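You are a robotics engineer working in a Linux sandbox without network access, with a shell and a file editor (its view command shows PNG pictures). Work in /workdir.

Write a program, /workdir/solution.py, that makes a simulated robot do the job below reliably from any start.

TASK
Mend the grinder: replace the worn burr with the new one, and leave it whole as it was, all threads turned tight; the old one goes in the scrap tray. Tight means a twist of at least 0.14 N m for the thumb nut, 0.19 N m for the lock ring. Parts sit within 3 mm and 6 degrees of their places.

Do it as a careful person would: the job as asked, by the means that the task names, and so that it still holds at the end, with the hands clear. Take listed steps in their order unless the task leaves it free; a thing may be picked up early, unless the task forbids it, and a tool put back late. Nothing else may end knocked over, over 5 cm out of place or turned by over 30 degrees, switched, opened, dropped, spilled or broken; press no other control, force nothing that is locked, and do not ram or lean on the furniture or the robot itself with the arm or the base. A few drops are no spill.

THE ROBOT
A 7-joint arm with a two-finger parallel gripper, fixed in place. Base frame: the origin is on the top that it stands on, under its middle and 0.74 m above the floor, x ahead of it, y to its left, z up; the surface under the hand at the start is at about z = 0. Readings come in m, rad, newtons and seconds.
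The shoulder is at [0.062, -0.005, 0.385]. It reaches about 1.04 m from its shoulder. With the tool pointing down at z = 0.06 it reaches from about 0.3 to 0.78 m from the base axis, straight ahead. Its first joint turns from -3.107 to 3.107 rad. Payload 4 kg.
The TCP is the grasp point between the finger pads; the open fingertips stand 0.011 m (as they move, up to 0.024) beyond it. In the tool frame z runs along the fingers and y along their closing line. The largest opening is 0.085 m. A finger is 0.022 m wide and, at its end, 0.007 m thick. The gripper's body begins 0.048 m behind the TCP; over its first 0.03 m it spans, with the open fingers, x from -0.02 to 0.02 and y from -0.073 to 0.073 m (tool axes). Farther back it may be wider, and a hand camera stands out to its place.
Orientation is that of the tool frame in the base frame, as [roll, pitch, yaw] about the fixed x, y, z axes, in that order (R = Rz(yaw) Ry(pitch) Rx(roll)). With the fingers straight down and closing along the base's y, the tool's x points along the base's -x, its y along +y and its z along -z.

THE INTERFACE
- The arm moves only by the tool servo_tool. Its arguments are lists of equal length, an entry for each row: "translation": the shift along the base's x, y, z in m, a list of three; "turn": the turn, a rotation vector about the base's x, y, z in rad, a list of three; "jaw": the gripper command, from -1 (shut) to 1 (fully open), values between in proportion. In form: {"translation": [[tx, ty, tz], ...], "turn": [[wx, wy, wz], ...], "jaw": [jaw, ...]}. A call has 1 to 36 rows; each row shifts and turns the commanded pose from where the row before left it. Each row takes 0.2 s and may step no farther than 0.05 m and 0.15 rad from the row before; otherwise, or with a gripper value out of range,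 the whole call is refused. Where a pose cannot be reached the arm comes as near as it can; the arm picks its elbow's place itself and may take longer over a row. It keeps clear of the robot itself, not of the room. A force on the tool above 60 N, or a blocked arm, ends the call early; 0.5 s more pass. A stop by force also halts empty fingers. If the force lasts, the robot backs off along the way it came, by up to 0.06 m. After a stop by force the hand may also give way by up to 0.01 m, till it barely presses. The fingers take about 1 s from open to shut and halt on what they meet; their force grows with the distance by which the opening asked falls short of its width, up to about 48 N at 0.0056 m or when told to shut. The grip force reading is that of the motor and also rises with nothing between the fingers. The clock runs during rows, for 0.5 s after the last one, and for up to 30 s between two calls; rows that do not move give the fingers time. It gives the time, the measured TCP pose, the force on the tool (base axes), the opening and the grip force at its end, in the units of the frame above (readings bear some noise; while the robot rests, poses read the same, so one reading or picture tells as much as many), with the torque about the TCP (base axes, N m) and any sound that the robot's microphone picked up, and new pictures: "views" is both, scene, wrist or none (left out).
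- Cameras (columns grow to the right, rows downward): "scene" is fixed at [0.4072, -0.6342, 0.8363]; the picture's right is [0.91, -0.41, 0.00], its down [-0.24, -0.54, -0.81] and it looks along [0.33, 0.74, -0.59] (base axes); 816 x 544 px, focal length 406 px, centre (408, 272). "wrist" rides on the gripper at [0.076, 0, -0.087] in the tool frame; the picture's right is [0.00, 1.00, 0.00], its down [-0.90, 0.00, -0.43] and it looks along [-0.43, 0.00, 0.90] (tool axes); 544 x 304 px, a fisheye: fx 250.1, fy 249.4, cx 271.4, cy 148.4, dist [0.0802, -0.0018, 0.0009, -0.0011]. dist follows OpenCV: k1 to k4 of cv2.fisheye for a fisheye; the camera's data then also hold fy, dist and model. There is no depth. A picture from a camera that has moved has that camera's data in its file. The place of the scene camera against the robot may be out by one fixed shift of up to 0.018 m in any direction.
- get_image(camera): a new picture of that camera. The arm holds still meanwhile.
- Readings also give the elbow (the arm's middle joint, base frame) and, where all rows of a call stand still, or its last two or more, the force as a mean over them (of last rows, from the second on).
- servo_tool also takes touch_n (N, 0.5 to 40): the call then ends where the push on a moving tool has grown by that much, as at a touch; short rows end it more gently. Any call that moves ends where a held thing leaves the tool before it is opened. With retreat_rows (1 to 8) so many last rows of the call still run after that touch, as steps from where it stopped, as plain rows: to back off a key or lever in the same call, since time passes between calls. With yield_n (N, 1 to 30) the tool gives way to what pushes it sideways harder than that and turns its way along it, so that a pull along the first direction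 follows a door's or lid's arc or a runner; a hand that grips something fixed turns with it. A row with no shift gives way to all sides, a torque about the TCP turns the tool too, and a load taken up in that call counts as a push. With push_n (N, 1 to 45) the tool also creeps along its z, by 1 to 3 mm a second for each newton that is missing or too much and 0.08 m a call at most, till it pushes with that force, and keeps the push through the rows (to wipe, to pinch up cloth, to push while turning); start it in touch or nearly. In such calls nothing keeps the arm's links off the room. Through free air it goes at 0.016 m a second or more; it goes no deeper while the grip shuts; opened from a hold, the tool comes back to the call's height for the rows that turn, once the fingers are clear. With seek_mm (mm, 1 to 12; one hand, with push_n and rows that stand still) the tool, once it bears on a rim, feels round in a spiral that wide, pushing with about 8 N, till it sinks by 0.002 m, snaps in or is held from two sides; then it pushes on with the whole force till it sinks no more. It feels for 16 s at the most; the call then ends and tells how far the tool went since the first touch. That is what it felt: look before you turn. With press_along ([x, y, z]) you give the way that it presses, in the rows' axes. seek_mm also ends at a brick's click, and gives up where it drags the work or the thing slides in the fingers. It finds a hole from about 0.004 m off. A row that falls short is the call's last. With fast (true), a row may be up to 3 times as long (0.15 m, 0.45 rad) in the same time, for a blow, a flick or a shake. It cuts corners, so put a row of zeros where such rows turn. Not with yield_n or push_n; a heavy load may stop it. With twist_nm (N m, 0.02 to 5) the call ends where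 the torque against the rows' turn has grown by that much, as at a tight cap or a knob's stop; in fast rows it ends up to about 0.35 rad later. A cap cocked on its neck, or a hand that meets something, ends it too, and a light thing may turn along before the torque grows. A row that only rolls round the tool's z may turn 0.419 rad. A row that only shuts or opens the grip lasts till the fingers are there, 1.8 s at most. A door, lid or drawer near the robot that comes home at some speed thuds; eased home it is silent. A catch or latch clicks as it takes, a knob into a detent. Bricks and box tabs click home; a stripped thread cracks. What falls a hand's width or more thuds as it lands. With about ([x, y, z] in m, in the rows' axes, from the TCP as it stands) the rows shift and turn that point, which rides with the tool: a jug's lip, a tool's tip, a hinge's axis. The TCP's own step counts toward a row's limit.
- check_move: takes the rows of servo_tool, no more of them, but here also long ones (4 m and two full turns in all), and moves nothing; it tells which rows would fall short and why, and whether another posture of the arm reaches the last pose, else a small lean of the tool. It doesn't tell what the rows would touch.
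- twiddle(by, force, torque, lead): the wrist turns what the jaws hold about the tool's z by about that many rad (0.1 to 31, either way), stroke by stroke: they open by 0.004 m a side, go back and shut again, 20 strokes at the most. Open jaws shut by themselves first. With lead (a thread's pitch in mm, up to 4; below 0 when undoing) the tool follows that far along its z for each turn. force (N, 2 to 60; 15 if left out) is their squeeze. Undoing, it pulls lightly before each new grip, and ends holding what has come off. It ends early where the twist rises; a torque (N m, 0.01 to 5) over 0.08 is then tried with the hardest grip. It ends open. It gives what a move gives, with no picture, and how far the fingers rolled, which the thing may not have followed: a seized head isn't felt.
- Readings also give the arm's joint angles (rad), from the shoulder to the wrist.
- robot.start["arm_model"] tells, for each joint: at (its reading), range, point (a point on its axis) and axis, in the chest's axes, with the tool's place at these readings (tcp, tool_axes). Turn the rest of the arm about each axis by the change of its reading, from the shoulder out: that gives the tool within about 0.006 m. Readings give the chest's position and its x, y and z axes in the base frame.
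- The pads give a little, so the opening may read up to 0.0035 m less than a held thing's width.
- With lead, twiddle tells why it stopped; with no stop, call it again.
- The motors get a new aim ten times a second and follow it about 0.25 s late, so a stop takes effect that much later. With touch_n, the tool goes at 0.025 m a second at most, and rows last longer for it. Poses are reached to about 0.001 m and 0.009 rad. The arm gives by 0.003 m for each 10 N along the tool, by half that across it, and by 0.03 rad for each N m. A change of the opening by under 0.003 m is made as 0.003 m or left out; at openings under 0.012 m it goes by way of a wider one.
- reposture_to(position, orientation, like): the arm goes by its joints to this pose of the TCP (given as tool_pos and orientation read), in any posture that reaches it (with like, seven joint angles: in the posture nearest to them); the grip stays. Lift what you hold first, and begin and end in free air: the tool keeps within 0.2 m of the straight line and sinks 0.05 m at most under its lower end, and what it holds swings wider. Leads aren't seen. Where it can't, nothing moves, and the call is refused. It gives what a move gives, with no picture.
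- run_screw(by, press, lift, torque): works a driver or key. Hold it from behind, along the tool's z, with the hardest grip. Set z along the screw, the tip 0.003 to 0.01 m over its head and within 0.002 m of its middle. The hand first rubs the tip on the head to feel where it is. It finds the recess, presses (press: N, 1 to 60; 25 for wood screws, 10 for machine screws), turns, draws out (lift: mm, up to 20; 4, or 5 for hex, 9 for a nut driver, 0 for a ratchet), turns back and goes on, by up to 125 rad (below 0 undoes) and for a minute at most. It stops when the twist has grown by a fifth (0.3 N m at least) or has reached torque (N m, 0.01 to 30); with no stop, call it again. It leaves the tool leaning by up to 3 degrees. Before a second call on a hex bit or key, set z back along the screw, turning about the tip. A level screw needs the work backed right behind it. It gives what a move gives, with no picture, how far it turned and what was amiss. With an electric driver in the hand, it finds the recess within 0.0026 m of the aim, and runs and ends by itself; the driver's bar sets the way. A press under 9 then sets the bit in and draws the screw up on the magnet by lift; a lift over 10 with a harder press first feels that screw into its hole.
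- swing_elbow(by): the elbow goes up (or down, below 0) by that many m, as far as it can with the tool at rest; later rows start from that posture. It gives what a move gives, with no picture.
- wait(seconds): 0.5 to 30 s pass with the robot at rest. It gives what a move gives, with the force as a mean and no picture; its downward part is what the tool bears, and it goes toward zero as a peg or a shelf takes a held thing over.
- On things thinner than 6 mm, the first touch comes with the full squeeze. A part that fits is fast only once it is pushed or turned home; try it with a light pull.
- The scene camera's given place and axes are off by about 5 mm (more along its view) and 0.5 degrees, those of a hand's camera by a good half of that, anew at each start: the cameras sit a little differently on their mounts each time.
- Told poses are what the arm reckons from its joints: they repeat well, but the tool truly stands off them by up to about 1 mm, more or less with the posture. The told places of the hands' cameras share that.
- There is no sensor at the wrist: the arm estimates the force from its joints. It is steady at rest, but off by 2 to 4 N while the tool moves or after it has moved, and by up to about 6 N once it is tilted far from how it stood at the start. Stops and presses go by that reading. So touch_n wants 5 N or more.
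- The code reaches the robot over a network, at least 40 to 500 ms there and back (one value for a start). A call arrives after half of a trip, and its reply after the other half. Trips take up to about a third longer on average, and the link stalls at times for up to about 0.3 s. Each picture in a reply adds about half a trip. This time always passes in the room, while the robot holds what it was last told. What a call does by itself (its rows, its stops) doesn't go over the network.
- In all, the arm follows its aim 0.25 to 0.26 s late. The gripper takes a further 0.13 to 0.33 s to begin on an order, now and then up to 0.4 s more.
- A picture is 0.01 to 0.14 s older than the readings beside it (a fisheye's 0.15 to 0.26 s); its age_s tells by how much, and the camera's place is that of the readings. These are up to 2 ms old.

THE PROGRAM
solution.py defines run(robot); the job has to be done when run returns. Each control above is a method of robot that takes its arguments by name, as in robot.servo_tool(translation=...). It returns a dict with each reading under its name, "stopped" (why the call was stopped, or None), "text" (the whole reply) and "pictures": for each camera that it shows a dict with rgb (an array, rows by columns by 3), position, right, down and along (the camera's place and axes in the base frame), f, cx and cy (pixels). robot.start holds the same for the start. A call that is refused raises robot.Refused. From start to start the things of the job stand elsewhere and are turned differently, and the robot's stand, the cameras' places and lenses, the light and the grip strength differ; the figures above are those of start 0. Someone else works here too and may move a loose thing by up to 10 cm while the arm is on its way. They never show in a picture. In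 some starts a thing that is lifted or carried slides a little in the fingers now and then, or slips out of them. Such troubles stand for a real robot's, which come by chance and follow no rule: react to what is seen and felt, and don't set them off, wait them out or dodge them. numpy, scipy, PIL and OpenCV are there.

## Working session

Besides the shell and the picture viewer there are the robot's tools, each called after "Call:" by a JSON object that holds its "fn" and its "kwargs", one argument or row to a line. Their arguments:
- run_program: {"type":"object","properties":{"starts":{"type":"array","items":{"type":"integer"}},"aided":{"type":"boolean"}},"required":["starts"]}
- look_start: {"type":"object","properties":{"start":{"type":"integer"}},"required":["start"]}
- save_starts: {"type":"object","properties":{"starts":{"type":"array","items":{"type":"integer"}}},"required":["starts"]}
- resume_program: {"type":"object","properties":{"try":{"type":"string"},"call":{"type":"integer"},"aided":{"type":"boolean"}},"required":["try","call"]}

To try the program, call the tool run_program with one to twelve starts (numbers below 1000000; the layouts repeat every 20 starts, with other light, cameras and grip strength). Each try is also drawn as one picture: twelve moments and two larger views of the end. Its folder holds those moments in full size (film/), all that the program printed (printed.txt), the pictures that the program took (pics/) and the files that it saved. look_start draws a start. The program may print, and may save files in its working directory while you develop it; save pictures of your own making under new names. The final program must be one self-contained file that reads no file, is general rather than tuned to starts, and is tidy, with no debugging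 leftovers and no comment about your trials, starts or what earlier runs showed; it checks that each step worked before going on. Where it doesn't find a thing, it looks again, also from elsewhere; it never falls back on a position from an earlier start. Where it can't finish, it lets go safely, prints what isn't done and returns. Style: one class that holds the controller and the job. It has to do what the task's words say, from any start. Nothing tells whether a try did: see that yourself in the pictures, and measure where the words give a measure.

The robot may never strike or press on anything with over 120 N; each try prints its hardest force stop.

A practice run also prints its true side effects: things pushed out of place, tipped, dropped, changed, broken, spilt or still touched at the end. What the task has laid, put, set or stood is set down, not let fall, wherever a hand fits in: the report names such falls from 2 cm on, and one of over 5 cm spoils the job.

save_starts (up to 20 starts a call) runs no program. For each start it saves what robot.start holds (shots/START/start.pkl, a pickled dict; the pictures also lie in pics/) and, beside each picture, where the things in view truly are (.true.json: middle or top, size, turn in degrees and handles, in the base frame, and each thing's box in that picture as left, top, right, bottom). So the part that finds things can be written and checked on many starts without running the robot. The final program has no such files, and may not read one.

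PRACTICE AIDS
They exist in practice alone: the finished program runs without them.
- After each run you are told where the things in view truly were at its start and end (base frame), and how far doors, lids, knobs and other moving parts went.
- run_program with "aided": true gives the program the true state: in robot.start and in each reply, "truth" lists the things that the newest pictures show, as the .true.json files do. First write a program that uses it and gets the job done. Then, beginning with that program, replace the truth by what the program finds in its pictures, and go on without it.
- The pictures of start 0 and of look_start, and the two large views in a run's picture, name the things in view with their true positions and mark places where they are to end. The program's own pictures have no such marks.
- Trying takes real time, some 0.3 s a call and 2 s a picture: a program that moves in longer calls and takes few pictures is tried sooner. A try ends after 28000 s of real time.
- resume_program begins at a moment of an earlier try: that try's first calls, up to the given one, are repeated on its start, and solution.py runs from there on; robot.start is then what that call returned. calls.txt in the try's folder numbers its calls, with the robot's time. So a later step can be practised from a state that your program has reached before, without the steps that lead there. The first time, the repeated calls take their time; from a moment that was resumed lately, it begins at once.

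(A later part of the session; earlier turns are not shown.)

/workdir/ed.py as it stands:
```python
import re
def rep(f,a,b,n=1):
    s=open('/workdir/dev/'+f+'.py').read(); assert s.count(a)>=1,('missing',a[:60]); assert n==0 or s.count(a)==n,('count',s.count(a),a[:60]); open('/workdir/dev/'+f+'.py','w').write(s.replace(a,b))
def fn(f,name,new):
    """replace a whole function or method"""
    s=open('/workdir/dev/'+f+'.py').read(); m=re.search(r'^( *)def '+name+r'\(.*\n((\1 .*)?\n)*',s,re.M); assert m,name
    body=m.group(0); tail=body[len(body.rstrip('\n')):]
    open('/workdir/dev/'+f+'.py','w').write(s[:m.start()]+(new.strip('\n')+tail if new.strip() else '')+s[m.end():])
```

```bash
cd /workdir; J=/tmp/bash_jobs.1000/dc97d285463c; for i in $(seq 55); do [ -f $J/rc ] && break; sleep 10; done; cat $J/stdout $J/stderr | cut -c1-140
```

```text
1239 solution.py
start65 481 thumb nut  z0.24 false 0.95 [ 0.33 -0.37] 90/180 nv2 g0.03 t0.16 r0.10
start65 506 thumb nut  z0.24 false 1.14 [ 0.33 -0.37] 90/180 nv2 g0.03 t0.16 r0.10
start65 535 thumb nut  z0.17 false 1.26 [ 0.31 -0.25] 90/180 nv3 g0.07 t0.28 r0.10
start65 640 thumb nut  z0.24 false 1.10 [ 0.34 -0.34] 90/180 nv2 g0.04 t0.19 r0.08
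start65 651 thumb nut  z0.33 false 0.92 [ 0.26 -0.23] 90/180 nv3 g0.08 t0.31 r0.14
start65 657 thumb nut  z0.17 false 1.11 [ 0.32 -0.25] 90/180 nv3 g0.07 t0.28 r0.10
start65 777 thumb nut  z0.24 false 1.18 [ 0.33 -0.37] 90/180 nv2 g0.03 t0.16 r0.10
start65 788 thumb nut  z0.33 false 0.92 [ 0.33 -0.37] 90/180 nv3 g0.03 t0.16 r0.10
start65 806 thumb nut  z0.33 false 0.99 [-0.21 -0.28] 90/180 nv3 g0.32 t0.58 r0.00
start65 816 thumb nut  z0.33 false 1.03 [-0.09 -0.52] 90/180 nv3 g0.22 t0.37 r0.12
start65 822 thumb nut  z0.17 false 1.22 [-0.09 -0.53] 90/180 nv3 g0.22 t0.36 r0.12
start65 908 feeder     z0.17 false 0.99 [-0.08 -0.53] 90/180 nv3 g0.22 t0.36 r0.12
start65 922 feeder     z0.24 false 1.08 [ 0.26 -0.48] 90/180 nv3 g0.02 t0.09 r0.21
start65 968 feeder     z0.24 false 1.06 [ 0.28 -0.54] 90/180 nv3 g0.08 t0.04 r0.23
start65 975 feeder     z0.24 false 1.18 [ 0.34 -0.42] 90/180 nv2 g0.03 t0.11 r0.11
start65 982 feeder     z0.24 false 1.18 [ 0.34 -0.42] 90/180 nv2 g0.03 t0.11 r0.11
start65 1000 feeder     z0.24 false 1.26 [ 0.34 -0.34] 90/180 nv2 g0.04 t0.19 r0.08
start65 1012 feeder     z0.24 false 1.26 [ 0.34 -0.34] 90/180 nv2 g0.04 t0.19 r0.08
start65 1031 feeder     z0.24 false 0.90 [ 0.25 -0.28] 90/180 nv2 g0.03 t0.26 r0.16
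start65 1042 feeder     z0.33 false 1.24 [ 0.32 -0.25] 90/180 nv3 g0.07 t0.28 r0.10
start65 1072 feeder     z0.24 false 0.92 [ 0.17 -0.29] 90/180 nv2 g0.03 t0.30 r0.13
start65 1086 feeder     z0.24 false 1.23 [ 0.34 -0.34] 90/180 nv2 g0.04 t0.19 r0.08
start65 1097 feeder     z0.33 false 0.96 [ 0.26 -0.21] 90/180 nv3 g0.09 t0.32 r0.14
start65 1171 feeder     z0.17 false 1.06 [ 0.28 -0.51] 90/180 nv3 g0.05 t0.06 r0.21
start61 88 hopper     z0.17 false 1.15 [ 0.52 -0.02] 180/79 nv3 g0.14 t0.14 r0.18
start61 95 hopper     z0.17 false 1.19 [ 0.52 -0.02] 180/79 nv3 g0.14 t0.14 r0.18
start61 525 ring burr  z0.24 false 0.92 [0.23 0.19] 100/90 nv3 g0.13 t0.31 r0.10
start61 581 ring burr  z0.24 false 1.07 [0.54 0.27] 100/90 nv2 g0.03 t0.07 r0.26
start61 601 ring burr  z0.33 false 1.04 [0.3  0.32] 100/90 nv3 g0.08 t0.30 r0.01
start61 606 ring burr  z0.33 false 0.95 [0.3  0.33] 90/90 nv3 g0.08 t0.30 r0.01
start61 618 ring burr  z0.33 false 1.07 [ 0.33 -0.18] 100/90 nv3 g0.30 t0.39 r0.02
start61 623 ring burr  z0.33 false 0.93 [ 0.32 -0.19] 90/90 nv3 g0.31 t0.39 r0.01
start71 353 ring burr  z0.17 false 0.97 [0.51 0.37] 90/103 nv3 g0.04 t0.05 r0.18
start71 374 ring burr  z0.17 false 1.12 [0.52 0.37] 100/103 nv2 g0.05 t0.04 r0.20
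start71 381 ring burr  z0.17 false 0.92 [0.58 0.33] 90/103 nv3 g0.11 t0.01 r0.26
start71 414 ring burr  z0.24 false 0.96 [0.49 0.36] 100/103 nv2 g0.02 t0.03 r0.17
start71 421 ring burr  z0.24 false 0.99 [0.55 0.35] 90/103 nv3 g0.08 t0.03 r0.23
start71 440 ring burr  z0.24 false 0.94 [0.53 0.36] 100/103 nv3 g0.06 t0.04 r0.21
start71 454 ring burr  z0.24 false 0.91 [0.5  0.36] 100/103 nv3 g0.03 t0.04 r0.18
start71 480 ring burr  z0.24 false 0.92 [0.55 0.36] 100/103 nv3 g0.08 t0.04 r0.23
start65 29 lid        z0.17 TRUE 1.60 [-0.04 -0.57] 0/0 nv3 g0.20 t0.30 r0.17
start65 71 hopper     z0.17 TRUE 1.52 [-0.03 -0.56] 90/90 nv3 g0.18 t0.30 r0.18
start65 109 hopper     z0.17 TRUE 1.74 [-0.05 -0.51] 0/0 nv3 g0.18 t0.33 r0.16
start65 182 lock ring  z0.17 TRUE 1.51 [-0.05 -0.53] 180/180 nv3 g0.19 t0.33 r0.16
start65 228 lock ring  z0.17 TRUE 1.46 [-0.05 -0.51] 0/0 nv3 g0.18 t0.33 r0.16
start65 407 lock ring  z0.17 TRUE 1.44 [-0.05 -0.31] 0/0 nv3 g0.16 t0.44 r0.16
start65 435 ring burr  z0.17 TRUE 1.40 [-0.06 -0.5 ] 0/0 nv3 g0.19 t0.34 r0.15
start65 867 thumb nut  z0.17 TRUE 1.33 [-0.02 -0.67] 0/180 nv3 g0.26 t0.28 r0.19
start65 929 thumb nut  z0.17 TRUE 1.33 [-0.06 -0.5 ] 0/180 nv3 g0.19 t0.34 r0.15
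start61 29 lid        z0.17 TRUE 1.59 [ 0.63 -0.03] 0/0 nv3 g0.20 t0.10 r0.17
start61 47 lid        z0.17 TRUE 1.53 [ 0.67 -0.06] 0/0 nv3 g0.25 t0.13 r0.15
start61 102 lid        z0.17 TRUE 1.49 [0.47 0.01] 0/0 nv3 g0.11 t0.15 r0.21
start61 277 lock ring  z0.17 TRUE 1.77 [ 0.5 -0.1] 90/90 nv3 g0.22 t0.21 r0.10
start61 283 lock ring  z0.33 TRUE 2.37 [ 0.5 -0.1] 90/90 nv3 g0.22 t0.22 r0.10
start61 289 hopper     z0.17 TRUE 1.66 [0.47 0.01] 0/0 nv3 g0.11 t0.15 r0.21
start61 410 ring burr  z0.17 TRUE 1.28 [0.49 0.09] 100/90 nv3 g0.02 t0.07 r0.30
start61 417 ring burr  z0.24 TRUE 1.18 [0.49 0.09] 90/90 nv3 g0.02 t0.07 r0.30
start61 424 lock ring  z0.17 TRUE 1.37 [0.47 0.01] 0/0 nv3 g0.11 t0.15 r0.21
start61 483 ring burr  z0.24 TRUE 1.65 [0.49 0.09] 90/90 nv2 g0.02 t0.07 r0.30
start61 497 ring burr  z0.17 TRUE 1.34 [0.49 0.09] 90/90 nv3 g0.02 t0.07 r0.30
start61 539 ring burr  z0.24 TRUE 1.27 [0.49 0.09] 90/90 nv2 g0.02 t0.07 r0.30
start64 29 lid        z0.17 TRUE 1.61 [ 0.48 -0.36] 0/0 nv3 g0.17 t0.16 r0.20
start64 70 hopper     z0.17 TRUE 0.84 [ 0.59 -0.42] 90/90 nv2 g0.23 t0.11 r0.22
start64 77 hopper     z0.17 TRUE 1.40 [ 0.58 -0.42] 90/90 nv3 g0.23 t0.12 r0.22
start64 84 hopper     z0.17 TRUE 1.14 [ 0.58 -0.42] 90/90 nv3 g0.23 t0.11 r0.22
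start64 114 hopper     z0.33 TRUE 1.52 [ 0.39 -0.4 ] 0/0 nv3 g0.24 t0.26 r0.10
start64 184 lock ring  z0.17 TRUE 1.50 [ 0.41 -0.35] 180/180 nv3 g0.18 t0.24 r0.15
start64 191 lock ring  z0.17 TRUE 1.51 [ 0.41 -0.35] 180/180 nv3 g0.18 t0.23 r0.15
start64 229 lock ring  z0.33 TRUE 1.40 [ 0.39 -0.41] 0/0 nv3 g0.24 t0.27 r0.10
start64 267 ring burr  z0.17 TRUE 1.42 [ 0.5  -0.43] 0/0 nv3 g0.24 t0.18 r0.16
start64 274 ring burr  z0.17 TRUE 1.41 [ 0.5  -0.43] 0/0 nv3 g0.24 t0.18 r0.16
start64 421 lid        z0.17 TRUE 1.55 [ 0.39 -0.24] 0/0 nv3 g0.11 t0.27 r0.21
start64 449 hopper     z0.17 TRUE 1.54 [ 0.49 -0.3 ] 0/0 nv3 g0.11 t0.15 r0.24
start68 29 lid        z0.17 TRUE 1.54 [ 0.65 -0.07] 0/0 nv3 g0.18 t0.30 r0.18
start68 36 lid        z0.17 TRUE 1.62 [ 0.65 -0.07] 0/0 nv3 g0.18 t0.30 r0.18
start68 70 hopper     z0.17 TRUE 0.99 [ 0.57 -0.05] 180/180 nv3 g0.12 t0.30 r0.21
start68 77 hopper     z0.17 TRUE 1.30 [ 0.57 -0.05] 180/180 nv3 g0.12 t0.30 r0.21
start68 84 lid        z0.17 TRUE 1.56 [ 0.51 -0.04] 0/0 nv3 g0.11 t0.32 r0.21
start68 144 hopper     z0.17 TRUE 1.70 [ 0.57 -0.09] 0/0 nv3 g0.16 t0.34 r0.16
start71 29 lid        z0.17 TRUE 1.59 [0.63 0.08] 0/0 nv3 g0.22 t0.14 r0.19
start71 36 lid        z0.17 TRUE 1.56 [0.63 0.08] 0/0 nv3 g0.22 t0.13 r0.19
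start71 70 hopper     z0.17 TRUE 1.15 [0.7  0.09] 90/90 nv3 g0.28 t0.16 r0.19
start71 77 hopper     z0.17 TRUE 1.35 [0.7  0.09] 90/90 nv3 g0.28 t0.16 r0.19
start71 108 hopper     z0.17 TRUE 1.68 [0.58 0.02] 0/0 nv3 g0.24 t0.20 r0.12
start71 132 hopper     z0.33 TRUE 1.57 [ 0.63 -0.05] 0/0 nv3 g0.33 t0.26 r0.06
start71 196 lock ring  z0.17 TRUE 1.45 [0.57 0.09] 180/180 nv3 g0.17 t0.13 r0.20
start71 203 lock ring  z0.17 TRUE 1.52 [0.57 0.09] 180/180 nv3 g0.17 t0.13 r0.20
start71 242 lock ring  z0.17 TRUE 1.40 [0.58 0.02] 0/0 nv3 g0.24 t0.20 r0.12
start71 311 lock ring  z0.17 TRUE 1.39 [0.47 0.03] 0/0 nv3 g0.19 t0.20 r0.13

real	12m15.760s
user	20m26.468s
sys	0m0.305s
```

```bash
cd /workdir && wc -l dev/p?.py && cat /tmp/bash_jobs.1000/dc97d285463c/stdout | tail -20
```

```text
  428 dev/p1.py
  336 dev/p2.py
  475 dev/p3.py
 1239 total
start64 267 ring burr  z0.17 TRUE 1.42 [ 0.5  -0.43] 0/0 nv3 g0.24 t0.18 r0.16
start64 274 ring burr  z0.17 TRUE 1.41 [ 0.5  -0.43] 0/0 nv3 g0.24 t0.18 r0.16
start64 421 lid        z0.17 TRUE 1.55 [ 0.39 -0.24] 0/0 nv3 g0.11 t0.27 r0.21
start64 449 hopper     z0.17 TRUE 1.54 [ 0.49 -0.3 ] 0/0 nv3 g0.11 t0.15 r0.24
start68 29 lid        z0.17 TRUE 1.54 [ 0.65 -0.07] 0/0 nv3 g0.18 t0.30 r0.18
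start68 36 lid        z0.17 TRUE 1.62 [ 0.65 -0.07] 0/0 nv3 g0.18 t0.30 r0.18
start68 70 hopper     z0.17 TRUE 0.99 [ 0.57 -0.05] 180/180 nv3 g0.12 t0.30 r0.21
start68 77 hopper     z0.17 TRUE 1.30 [ 0.57 -0.05] 180/180 nv3 g0.12 t0.30 r0.21
start68 84 lid        z0.17 TRUE 1.56 [ 0.51 -0.04] 0/0 nv3 g0.11 t0.32 r0.21
start68 144 hopper     z0.17 TRUE 1.70 [ 0.57 -0.09] 0/0 nv3 g0.16 t0.34 r0.16
start71 29 lid        z0.17 TRUE 1.59 [0.63 0.08] 0/0 nv3 g0.22 t0.14 r0.19
start71 36 lid        z0.17 TRUE 1.56 [0.63 0.08] 0/0 nv3 g0.22 t0.13 r0.19
start71 70 hopper     z0.17 TRUE 1.15 [0.7  0.09] 90/90 nv3 g0.28 t0.16 r0.19
start71 77 hopper     z0.17 TRUE 1.35 [0.7  0.09] 90/90 nv3 g0.28 t0.16 r0.19
start71 108 hopper     z0.17 TRUE 1.68 [0.58 0.02] 0/0 nv3 g0.24 t0.20 r0.12
start71 132 hopper     z0.33 TRUE 1.57 [ 0.63 -0.05] 0/0 nv3 g0.33 t0.26 r0.06
start71 196 lock ring  z0.17 TRUE 1.45 [0.57 0.09] 180/180 nv3 g0.17 t0.13 r0.20
start71 203 lock ring  z0.17 TRUE 1.52 [0.57 0.09] 180/180 nv3 g0.17 t0.13 r0.20
start71 242 lock ring  z0.17 TRUE 1.40 [0.58 0.02] 0/0 nv3 g0.24 t0.20 r0.12
start71 311 lock ring  z0.17 TRUE 1.39 [0.47 0.03] 0/0 nv3 g0.19 t0.20 r0.13
```

```bash
cd /workdir && cat dev/p1.py
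```

```text
"""Change the burr of a bench coffee grinder: strip it, scrap the worn burr, build it up again."""
from types import SimpleNamespace

import cv2
import numpy as np
from scipy import ndimage, optimize
from scipy.spatial.transform import Rotation


def describe(name, seat, entry, width, hold, rims, outline, clarity, **special):
    """One part of the grinder. Lengths are in m; circles are (radius, height) in mm.

    seat, entry, rest: height of its foot when fitted, where it first meets its guide, and where it
        stops before it is screwed down. pitch and torque (N m) belong to its thread.
    width, squeeze: the opening that holds it and the one asked. hold: the TCP's height over its foot.
    rims, under: the circles that show from above when it stands upright, and on its head.
    clarity: what they score in plain view. face: the hues of its top, if rims do not tell it apart.
    outline: its circles from foot to top. tilts: the angles, in degrees, at which it can lie.
    """
    part = dict(name=name, seat=seat, entry=entry, width=width, hold=hold, rims=rims, outline=outline,
                clarity=clarity, rest=seat, pitch=0.0, torque=0.0, squeeze=0.0, under=rims, face=None, tilts=[90])
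    part.update(special)
    part.update({key: np.array(part[key]) / 1000 for key in ("rims", "under", "outline")})
    radius, height = part["outline"].max(0)
    return SimpleNamespace(**part, radius=radius, height=height, top=part["rims"][0, 1],
                           opening=min(width + 0.026, 0.085))


BODY_TOP, COLLAR_TOP, SHAFT_TOP = 0.130, 0.146, 0.178
BURR = dict(seat=0.134, entry=SHAFT_TOP, width=0.0204, hold=0.042, tilts=[102], rims=[(10.2, 26), (4.1, 26)],
            under=[(15, 26), (4.1, 26)], outline=[(4.1, 0), (15, 0), (15, 2), (10, 15), (10, 26), (4.1, 26)])
WORN_BURR = describe("worn burr", **BURR, clarity=0.85, face=(0.57, 0.75))
NEW_BURR = describe("new burr", **BURR, clarity=0.93, face=(0.02, 0.04))
FEEDER = describe("feeder", seat=0.160, entry=SHAFT_TOP, width=0.0204, hold=0.026, clarity=0.86, face=(0.02, 0.04),
                  rims=[(9.7, 9), (4.1, 9)], outline=[(4.1, 0), (9.7, 0), (9.7, 9), (4.1, 9)])
NUT = describe("thumb nut", seat=0.169, entry=SHAFT_TOP, width=0.0215, hold=0.026, clarity=0.9, face=(0.14, 0.73),
               rest=0.176, pitch=0.00125, torque=0.14,
               rims=[(10.5, 12), (4.2, 12)], outline=[(4.2, 0), (10.5, 0), (10.5, 12), (4.2, 12)])
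RING_BURR = describe("ring burr", seat=0.132, entry=COLLAR_TOP, width=0.046, hold=0.039, clarity=0.9, tilts=[90, 100],
                     rims=[(22.9, 28), (16.5, 28)], outline=[(16.5, 0), (23, 0), (23, 28), (16.5, 28)])
LOCK_RING = describe("lock ring", seat=0.135, entry=COLLAR_TOP, width=0.0588, hold=0.037, clarity=0.82, squeeze=0.0555,
                     rest=0.139, pitch=0.002, torque=0.19, rims=[(28.5, 35), (19.5, 35)], under=[(29, 35), (19.5, 0)],
                     outline=[(25.5, 0), (29.3, 0), (29.3, 35), (19.5, 35)])
HOPPER = describe("hopper", seat=0.162, entry=0.170, width=0.0568, hold=0.056, clarity=0.6, squeeze=0.053,
                  rims=[(29, 60), (26.9, 60)], under=[(17.5, 60), (16, 60)],
                  outline=[(16, 0), (17.5, 0), (17.5, 8), (22, 8), (27, 25), (28.6, 60), (26.9, 60)])
LID = describe("lid", seat=0.216, entry=0.222, width=0.018, hold=0.039, clarity=0.68, tilts=[90, 139],
               rims=[(28.7, 10.5), (8.5, 27.5)], under=[(25, 27.5), (28.7, 21.5)],
               outline=[(0, 0), (25, 0), (25, 6), (28.7, 6), (28.7, 10.5), (5, 10.5), (5, 15), (8.7, 15),
                        (8.7, 27.5), (0, 27.5)])
STACK = [LID, HOPPER, LOCK_RING, RING_BURR, NUT, FEEDER]

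TAB_RADIUS, TAB_HEIGHT = 0.0248, 0.0135
TRAY_SIZE, TRAY_FLOOR, TRAY_RIM = np.array([0.13, 0.10]), 0.004, 0.025

SHOULDER = np.array([0.06, 0.0, 0.385])
WRIST_TO_TCP, WRIST_REACH = 0.31, (0.262, 0.705)
MAX_ROLL, STROKE, MAX_OPENING = 2.5, 2.4, 0.085
SURVEY_HEIGHT, TRAVEL_HEIGHT, SEARCH_HEIGHT = 0.42, 0.33, 0.17
HAND_CORNERS = [(-0.02, 0.073, 0.07), (0.02, 0.073, 0.07), (0.1, 0.03, 0.085), (-0.045, 0.01, 0.1)]  # ahead, aside, up
TURNING_RADIUS, TURNING_LEANS = 0.52, np.radians([-30, 60])
UP = np.array([0.0, 0.0, 1.0])


# Geometry

def wrap(angle, period=2 * np.pi):
    return (angle + period / 2) % period - period / 2


def unit(angle):
    return np.stack([np.cos(angle), np.sin(angle)], -1)


def length(vectors):
    return np.linalg.norm(vectors, axis=-1)


def ramp(value, low, high):
    return np.clip((value - low) / (high - low), 0.0, 1.0)


def at(places, height):
    """The same x and y at another height."""
    places = np.asarray(places, float)
    return np.concatenate([places[..., :2], np.full(places.shape[:-1] + (1,), height)], -1)


def grid(centre, half, cell):
    steps = np.arange(-round(half / cell), round(half / cell) + 1) * cell
    return np.stack(np.meshgrid(centre[0] + steps, centre[1] + steps), -1)


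def box_distance(places, centre, yaw, size):
    """Distance from a turned rectangle, negative inside it."""
    beyond = np.abs((places - centre) @ np.c_[unit(yaw), unit(yaw + np.pi / 2)]) - np.asarray(size) / 2
    return length(np.maximum(beyond, 0)) + np.minimum(beyond.max(-1), 0)


def box_corners(centre, yaw, size, height):
    corners = centre + (grid((0, 0), 0.5, 0.5).reshape(-1, 2) * size) @ [unit(yaw), unit(yaw + np.pi / 2)]
    return np.vstack([at(corners, 0), at(corners, height)])


def part_corners(part, foot):
    circle = (part.radius + 0.005) * unit(np.linspace(0, 2 * np.pi, 13))
    return foot + np.vstack([at(circle, 0), at(circle, part.height)])


def peaks(places, scores, floor, apart, count):
    """The best places that score over floor and lie apart, as (place, score)."""
    scores, found = np.array(scores, float), []
    while len(found) < count and scores.max() > floor:
        best = np.unravel_index(scores.argmax(), scores.shape)
        found.append((places[best], scores[best]))
        scores[length(places - places[best]) < apart] = -np.inf
    return found


def rolled(axes, angle):
    """Axes turned about the vertical."""
    return Rotation.from_rotvec(UP * angle).as_matrix() @ axes


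def bearing(place):
    return np.arctan2(place[1] - SHOULDER[1], place[0] - SHOULDER[0])


def lean_for(position):
    """The least outward lean of the fingers that keeps the wrist within the arm's reach."""
    leans = np.linspace(-0.9, 0.9, 181)
    span = np.hypot(length(position[:2] - SHOULDER[:2]) - WRIST_TO_TCP * np.sin(leans),
                    position[2] - SHOULDER[2] + WRIST_TO_TCP * np.cos(leans))
    return leans[np.argmin(np.abs(leans) + 1e3 * np.abs(span - np.clip(span, *WRIST_REACH)))]


def tool_axes(position, roll, lean=None):
    """Fingers down, leaning outward if asked or need be; at roll 0 the camera is on the side away from the base."""
    heading = bearing(position) + roll
    upright = np.c_[at(unit(heading), 0), at(unit(heading - np.pi / 2), 0), -UP]
    hinge = at(unit(bearing(position) - np.pi / 2), 0)
    return Rotation.from_rotvec(hinge * (lean_for(position) if lean is None else lean)).as_matrix() @ upright


def middle_height(part, tilt):
    """The height of a part's middle when it rests on the table at that tilt."""
    return ((part.outline - [0, part.height / 2]) @ [np.sin(tilt), -np.cos(tilt)]).max()


# Pictures

def make_view(picture):
    view = {key: picture.get(key) for key in ("f", "cx", "cy", "dist", "model")}
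    return dict(view, fy=picture.get("fy", picture["f"]), position=np.array(picture["position"], float),
                axes=np.c_[picture["right"], picture["down"], picture["along"]],
                image=np.asarray(picture["rgb"], np.float32), clear=np.ones(picture["rgb"].shape[:2], np.uint8))


def remounted(view, error):
    """The view with its camera shifted and turned by error, given in the camera's axes."""
    return dict(view, position=view["position"] + view["axes"] @ error[:3],
                axes=view["axes"] @ Rotation.from_rotvec(error[3:]).as_matrix())


def project(view, points):
    local = (np.asarray(points, float) - view["position"]) @ view["axes"]
    side = length(local[..., :2]) + 1e-12
    angle = np.minimum(np.arctan2(side, local[..., 2]), 1.55)
    fisheye = view["model"] == "fisheye"
    spread = angle * np.polyval([*view["dist"][::-1], 1.0], angle ** 2) if fisheye else np.tan(angle)
    return local[..., :2] * (spread / side)[..., None] * [view["f"], view["fy"]] + [view["cx"], view["cy"]]


def sample(view, points):
    """The colours at a 2-D array of points, and which of them the camera can see."""
    pixels = project(view, points).astype(np.float32)
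    colour = cv2.remap(view["image"], pixels, None, cv2.INTER_CUBIC, borderMode=cv2.BORDER_REPLICATE)
    return np.maximum(colour, 0), cv2.remap(view["clear"], pixels, None, cv2.INTER_NEAREST) > 0


def masked(view, solids):
    """The view without the pixels that convex solids, given by their corners, cover."""
    clear = view["clear"].copy()
    for corners in solids:
        cv2.fillConvexPoly(clear, cv2.convexHull(project(view, corners).round().astype(np.int32)), 0)
    return dict(view, clear=clear)


def finger_solids(gap):
    """Corners of the fingers and their links in the tool frame."""
    tip, half = np.interp(gap, [0.03, 0.06, 0.085], [0.024, 0.02, 0.011]), gap / 2 - 0.0005
    finger = [(half, tip), (half + 0.011, tip), (half + 0.02, tip - 0.04), (half, tip - 0.07)]
    links = [(half + 0.002, tip - 0.044), (half + 0.03, tip - 0.044), (0.08, -0.05), (0.08, -0.08), (half, -0.08)]
    return [np.array([(x, side * y, z) for x in (-width, width) for y, z in profile])
            for side in (-1, 1) for profile, width in ((finger, 0.012), (links, 0.017))]


def pixel_size(view, point):
    return length(view["position"] - point) / view["f"]


def hues(colour):
    """Log ratios of red to green and of green to blue, which shade hardly changes."""
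    shade = np.log(colour + 12.0)
    return shade[..., 0] - shade[..., 1], shade[..., 1] - shade[..., 2]


def redness(colour):
    warm, yellow = hues(colour)
    return ramp(warm - 0.7 * np.maximum(yellow, 0), 0.3, 0.6)


def edge_field(image, faint):
    """A picture's edges as complex numbers: twice their direction, and a strength that is 0.5 at a slope of faint."""
    shade = cv2.GaussianBlur(np.log(image + 25.0), (0, 0), 0.7)
    slope = np.atleast_3d(cv2.Sobel(shade, -1, 1, 0, scale=0.125) + 1j * cv2.Sobel(shade, -1, 0, 1, scale=0.125))
    return (slope ** 2).mean(2) / ((np.abs(slope) ** 2).mean(2) + faint ** 2)


def edge_match(edges, pattern):
    return cv2.filter2D(edges.real, -1, pattern.real) + cv2.filter2D(edges.imag, -1, pattern.imag)


def rim_scores(view, near, half, rims):
    """For the places of a grid round near, how well a part's rims would follow edges there (up to 1)."""
    cell = 0.8 * pixel_size(view, near + UP * rims[0][1])
    pad = int(max(radius for radius, _ in rims) / cell) + 4
    places = grid(near, (round(half / cell) + pad) * cell, cell)
    spokes = grid((0, 0), pad * cell, cell) @ [1, 1j]
    total = 0.0
    for radius, height in rims:
        colour, seen = sample(view, at(places, near[2] + height))
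        band = np.exp(-0.5 * ((np.abs(spokes) - radius) / (0.6 * cell)) ** 2)
        band /= band.sum()
        match = edge_match(edge_field(colour, 0.02) * seen, band * np.exp(2j * np.angle(spokes)))
        total = total + match / np.maximum(cv2.filter2D(seen.astype(float), -1, band), 0.7)
    return places[pad:-pad, pad:-pad], total[pad:-pad, pad:-pad] / len(rims)


def rim_edges(view, centre, radius, reach):
    """Along spokes of a circle: the spokes, how far outside it the nearest edge lies, and its weight."""
    spokes = unit(np.linspace(0, 2 * np.pi, int(np.clip(radius * 6000, 40, 120)), endpoint=False))
    offsets, step = np.linspace(-1.3 * reach, 1.3 * reach, 33, retstep=True)
    colour, seen = sample(view, centre + at(spokes[:, None] * (radius + offsets)[:, None], 0))
    pixel = pixel_size(view, centre) / step
    slope = length(ndimage.gaussian_filter1d(colour, 0.5 * pixel, 1, order=1, mode="nearest")) * pixel
    inner = slope[:, 1:-1]
    crests = inner * (inner >= slope[:, :-2]) * (inner > slope[:, 2:]) * np.exp(-(offsets[1:-1] / reach) ** 2)
    best = crests.argmax(1) + 1
    before, top, after = (slope[np.arange(len(spokes)), best + k] for k in (-1, 0, 1))
    between = np.clip(0.5 * (after - before) / np.maximum(2 * top - before - after, 1e-6), -1, 1)
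    weight = top ** 2 / (top ** 2 + 12.0 ** 2) * seen.all(1) * (crests.max(1) > 0)
    return spokes, offsets[best] + step * between, weight


def fit_rims(view, foot, rims):
    """Refine a part's foot to a fraction of a pixel, allowing for rims that look a little larger or smaller."""
    foot, growth = np.array(foot, float), np.zeros(len(rims))
    for reach in (0.002, 0.0012, 0.0012):
        edges = [rim_edges(view, foot + UP * height, radius + grown, reach)
                 for (radius, height), grown in zip(rims, growth)]
        spokes, misses, weights = (np.concatenate(column) for column in zip(*edges))
        rows = np.c_[spokes, np.repeat(np.eye(len(rims)), [len(edge[1]) for edge in edges], axis=0)]
        change = np.zeros(rows.shape[1])
        for scale in np.array([2.0, 1.0, 0.6, 0.4, 0.4]) * pixel_size(view, foot):
            trusted = rows.T * weights / (1 + ((misses - rows @ change) / scale) ** 2) ** 2
            change = np.linalg.solve(trusted @ rows + 0.2 * np.eye(len(change)), trusted @ misses)
        foot[:2] += change[:2]
        growth = np.clip(growth + change[2:], -0.0015, 0.0015)
    return foot


def locate(view, near, half, part):
    """The foot of the part that fits best within half of near, at near's height, and how clear it is (about 1)."""
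    places, scores = rim_scores(view, near, half, part.rims)
    place, score = peaks(places, scores, -np.inf, half, 1)[0]
    return fit_rims(view, at(place, near[2]), part.rims), score / part.clarity


def sighted_over(view, foot, part, place):
    """Move a located foot along the line of sight till it is nearest to the vertical through place."""
    sight = foot + UP * part.top - view["position"]
    return foot + sight * ((place[:2] - foot[:2]) @ sight[:2]) / (sight[:2] @ sight[:2])


def has_face(view, foot, part):
    """Whether the top of what stands at foot has the part's colour."""
    colour, _ = sample(view, foot + at(0.007 * unit(np.linspace(0, 2 * np.pi, 24))[None], part.top))
    return part.face is None or length(np.subtract(hues(np.median(colour[0], 0)), part.face)) < 0.35


def sketch(part, axis, sight, cell, pad):
    """The edges of a part with that axis, cast along sight on the level plane through its middle."""
    circle = unit(np.linspace(0, 2 * np.pi, 36)) @ np.linalg.svd([axis])[2][1:]
    far_to_near = (part.outline - [0, part.height / 2])[::1 if axis @ sight < 0 else -1]
    points = far_to_near[:, :1, None] * circle + far_to_near[:, 1:, None] * axis
    cast = (points - points[..., 2:] * sight / sight[2])[..., :2]
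    circles = (4 * (cast / cell + pad) + 1.5).round().astype(np.int32)
    canvas = np.zeros((8 * pad + 4, 8 * pad + 4), np.float32)
    for k, rise in enumerate(np.diff(far_to_near[:, 1])):
        cv2.fillConvexPoly(canvas, cv2.convexHull(np.vstack(circles[k:k + 2])), -3 if rise else 3)
    cv2.fillConvexPoly(canvas, circles[-1], 0)
    edges = edge_field(cv2.resize(canvas, None, fx=0.25, fy=0.25, interpolation=cv2.INTER_AREA), 0.04)
    return edges / np.abs(edges).sum()


def posture(views, part, near):
    """How a part close to near would best fit the views: a score (over 1 is credible), its place, tilt and yaw."""
    fits = []
    for tilt, rims in ((0.0, part.rims), (np.pi, part.under)):
        for view in views:
            place, _ = peaks(*rim_scores(view, at(near, 0), 0.022, rims), -np.inf, 1, 1)[0]
            score = np.median([rim_scores(other, at(place, 0), 0.003, rims)[1].max() for other in views])
            if any(has_face(other, at(place, 0), part) for other in views):
                fits.append((score / part.clarity / 0.75, place, tilt, None))
    if not any(fit[0] > 1 for fit in fits):
        size = np.hypot(part.radius, part.height / 2)
        cell = max(size / 25, 0.001)
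        pad = int(1.2 * size / cell) + 2
        places, inner = grid(near, 0.022 + pad * cell, cell), np.s_[pad:-pad, pad:-pad]
        for tilt in np.radians(part.tilts):
            middle = at(near, middle_height(part, tilt))
            fields = [edge_field(colour, 0.04) * seen
                      for colour, seen in (sample(view, at(places, middle[2])) for view in views)]
            for yaw in np.radians(np.arange(0, 360, 10)):
                axis = at(np.sin(tilt) * unit(yaw), np.cos(tilt))
                scores = np.mean([edge_match(edges, sketch(part, axis, middle - view["position"], cell, pad))
                                  for view, edges in zip(views, fields)], 0)
                place, score = peaks(places[inner], scores[inner], -np.inf, 1, 1)[0]
                fits.append((score / 0.27, place, tilt, yaw))
    return max(fits, key=lambda fit: fit[0])


def red_spots(view):
    """Places within reach where something as large and red as the grinder's body shows, best first."""
    places = grid(SHOULDER, 0.8, 0.005)
    colour, seen = sample(view, at(places, BODY_TOP - 0.02))
    in_reach = np.abs(length(places - SHOULDER[:2]) - 0.5) < 0.3
    amount = cv2.GaussianBlur(redness(colour) * seen * in_reach, (0, 0), 6)
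    return [place for place, _ in peaks(places, amount, 0.2, 0.18, 3)]


def column_direction(views, axis):
    """The direction from the grinder's axis to its red column, and how surely that stands out (up to 1)."""
    angles = np.radians(np.arange(360))
    points = at(axis[:2] + unit(angles)[:, None] * np.linspace(0.08, 0.115, 15)[:, None], BODY_TOP - 0.004)
    red = np.min([np.where(seen, redness(colour), 2) for colour, seen in (sample(v, points) for v in views)], 0)
    red = np.where(red > 1, 0, red).mean(1)
    contrast = 2 * ndimage.uniform_filter1d(red, 45, mode="wrap") - 2 * ndimage.uniform_filter1d(red, 91, mode="wrap")
    rough = angles[contrast.argmax()]
    aside = wrap(angles - rough)
    return rough + np.average(aside, weights=red * (np.abs(aside) < 0.62) + 1e-9), contrast.max()


def tab_direction(view, near):
    """The direction of the red tab that the ring burr turns toward the camera."""
    foot, _ = locate(view, near, 0.002, RING_BURR)
    angles = np.radians(np.arange(0, 360, 0.5))
    radii = TAB_RADIUS + np.linspace(-0.0008, 0.0008, 5)
    colour, seen = sample(view, foot + at(unit(angles)[:, None] * radii[:, None], TAB_HEIGHT))
    near_side = unit(angles) @ (view["position"] - foot)[:2] > -0.015
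    red = (redness(colour) * seen).mean(1) * near_side
    rough = angles[ndimage.gaussian_filter1d(red, 12, mode="wrap").argmax()]
    aside = wrap(angles - rough)
    return rough + np.average(aside, weights=red * (np.abs(aside) < 0.25) + 1e-9)


def tabs_on_top(view, foot):
    """Whether the ring burr, seen from close by with a tab toward the camera, stands on its head."""
    circle = TAB_RADIUS * unit(np.radians(np.arange(360)))
    colour, _ = sample(view, foot + [at(circle, 0.005), at(circle, RING_BURR.height - 0.005)])
    low, high = ndimage.uniform_filter1d(redness(colour) * colour[..., 0], 12, mode="wrap").max(1)
    return high > low


def wood_tone(views, centre):
    """The table's colour as this camera sees it."""
    points = at(grid(centre, 0.25, 0.005), 0)
    return np.median(np.vstack([colour[seen] for colour, seen in (sample(v, points) for v in views)]), 0)


def tints(colour, wood):
    """How much redder and how much yellower than the table a colour is."""
    return [hue - plain for hue, plain in zip(hues(colour), hues(wood))]


def paleness(colour, wood):
    """About 0 for a colour as rich as the table's, about 1 for white, grey and steel."""
    return -sum(tints(colour, wood)) / sum(hues(wood))


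def yellowness(colour, wood):
    warm, yellow = tints(colour, wood)
    return ramp(yellow - 2.0 * warm, 0.3, 0.5)


def is_wood(colour, wood):
    return ((paleness(colour, wood) < 0.45) & (tints(colour, wood)[0] < 0.25) & (yellowness(colour, wood) < 0.3)
            & (colour[..., 0] > 0.3 * wood[0]))


def locate_tray(views, near, half, wood):
    """The middle of the yellow tray within half of near, its yaw, and its score (up to 1)."""
    cell = 0.004
    places = grid(near, half + 0.09, cell)
    samples = [sample(view, at(places, TRAY_RIM - 0.005)) for view in views]
    votes = sum((2 * yellowness(colour, wood) - 1) * seen for colour, seen in samples)
    votes = (votes / np.maximum(sum(seen for _, seen in samples), 1)).astype(np.float32)
    fits = []
    for yaw in np.radians(np.arange(0, 180, 6)):
        outside = box_distance(grid((0, 0), 0.1, cell), 0, yaw, TRAY_SIZE)
        wall, around = (outside < 0) & (outside > -0.012), (outside > 0) & (outside < 0.014)
        scores = cv2.filter2D(votes, -1, wall / wall.sum() - around / around.sum(), borderType=cv2.BORDER_CONSTANT)
        place, score = peaks(places, scores / 2, -np.inf, cell, 1)[0]
        fits.append((place, yaw, score))
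    return max(fits, key=lambda fit: fit[2])


def pale_spots(views, places, height, wood):
    """For the places of a 4 mm grid, how much a small pale face at that height stands out in the views."""
    total, count = 0.0, 0.0
    for colour, seen in (sample(view, at(places, height)) for view in views):
        pale = cv2.GaussianBlur(paleness(colour, wood), (0, 0), 1.0)
        apart = length(grid((0, 0), 7, 1))
        around = cv2.dilate(pale, ((apart > 5.5) & (apart < 7.5)).astype(np.uint8))
        seen = ndimage.binary_erosion(seen, iterations=3)
        total, count = total + np.clip(pale - around, 0, 0.3) * seen, count + seen
    return total / np.maximum(count, 1.5)
```

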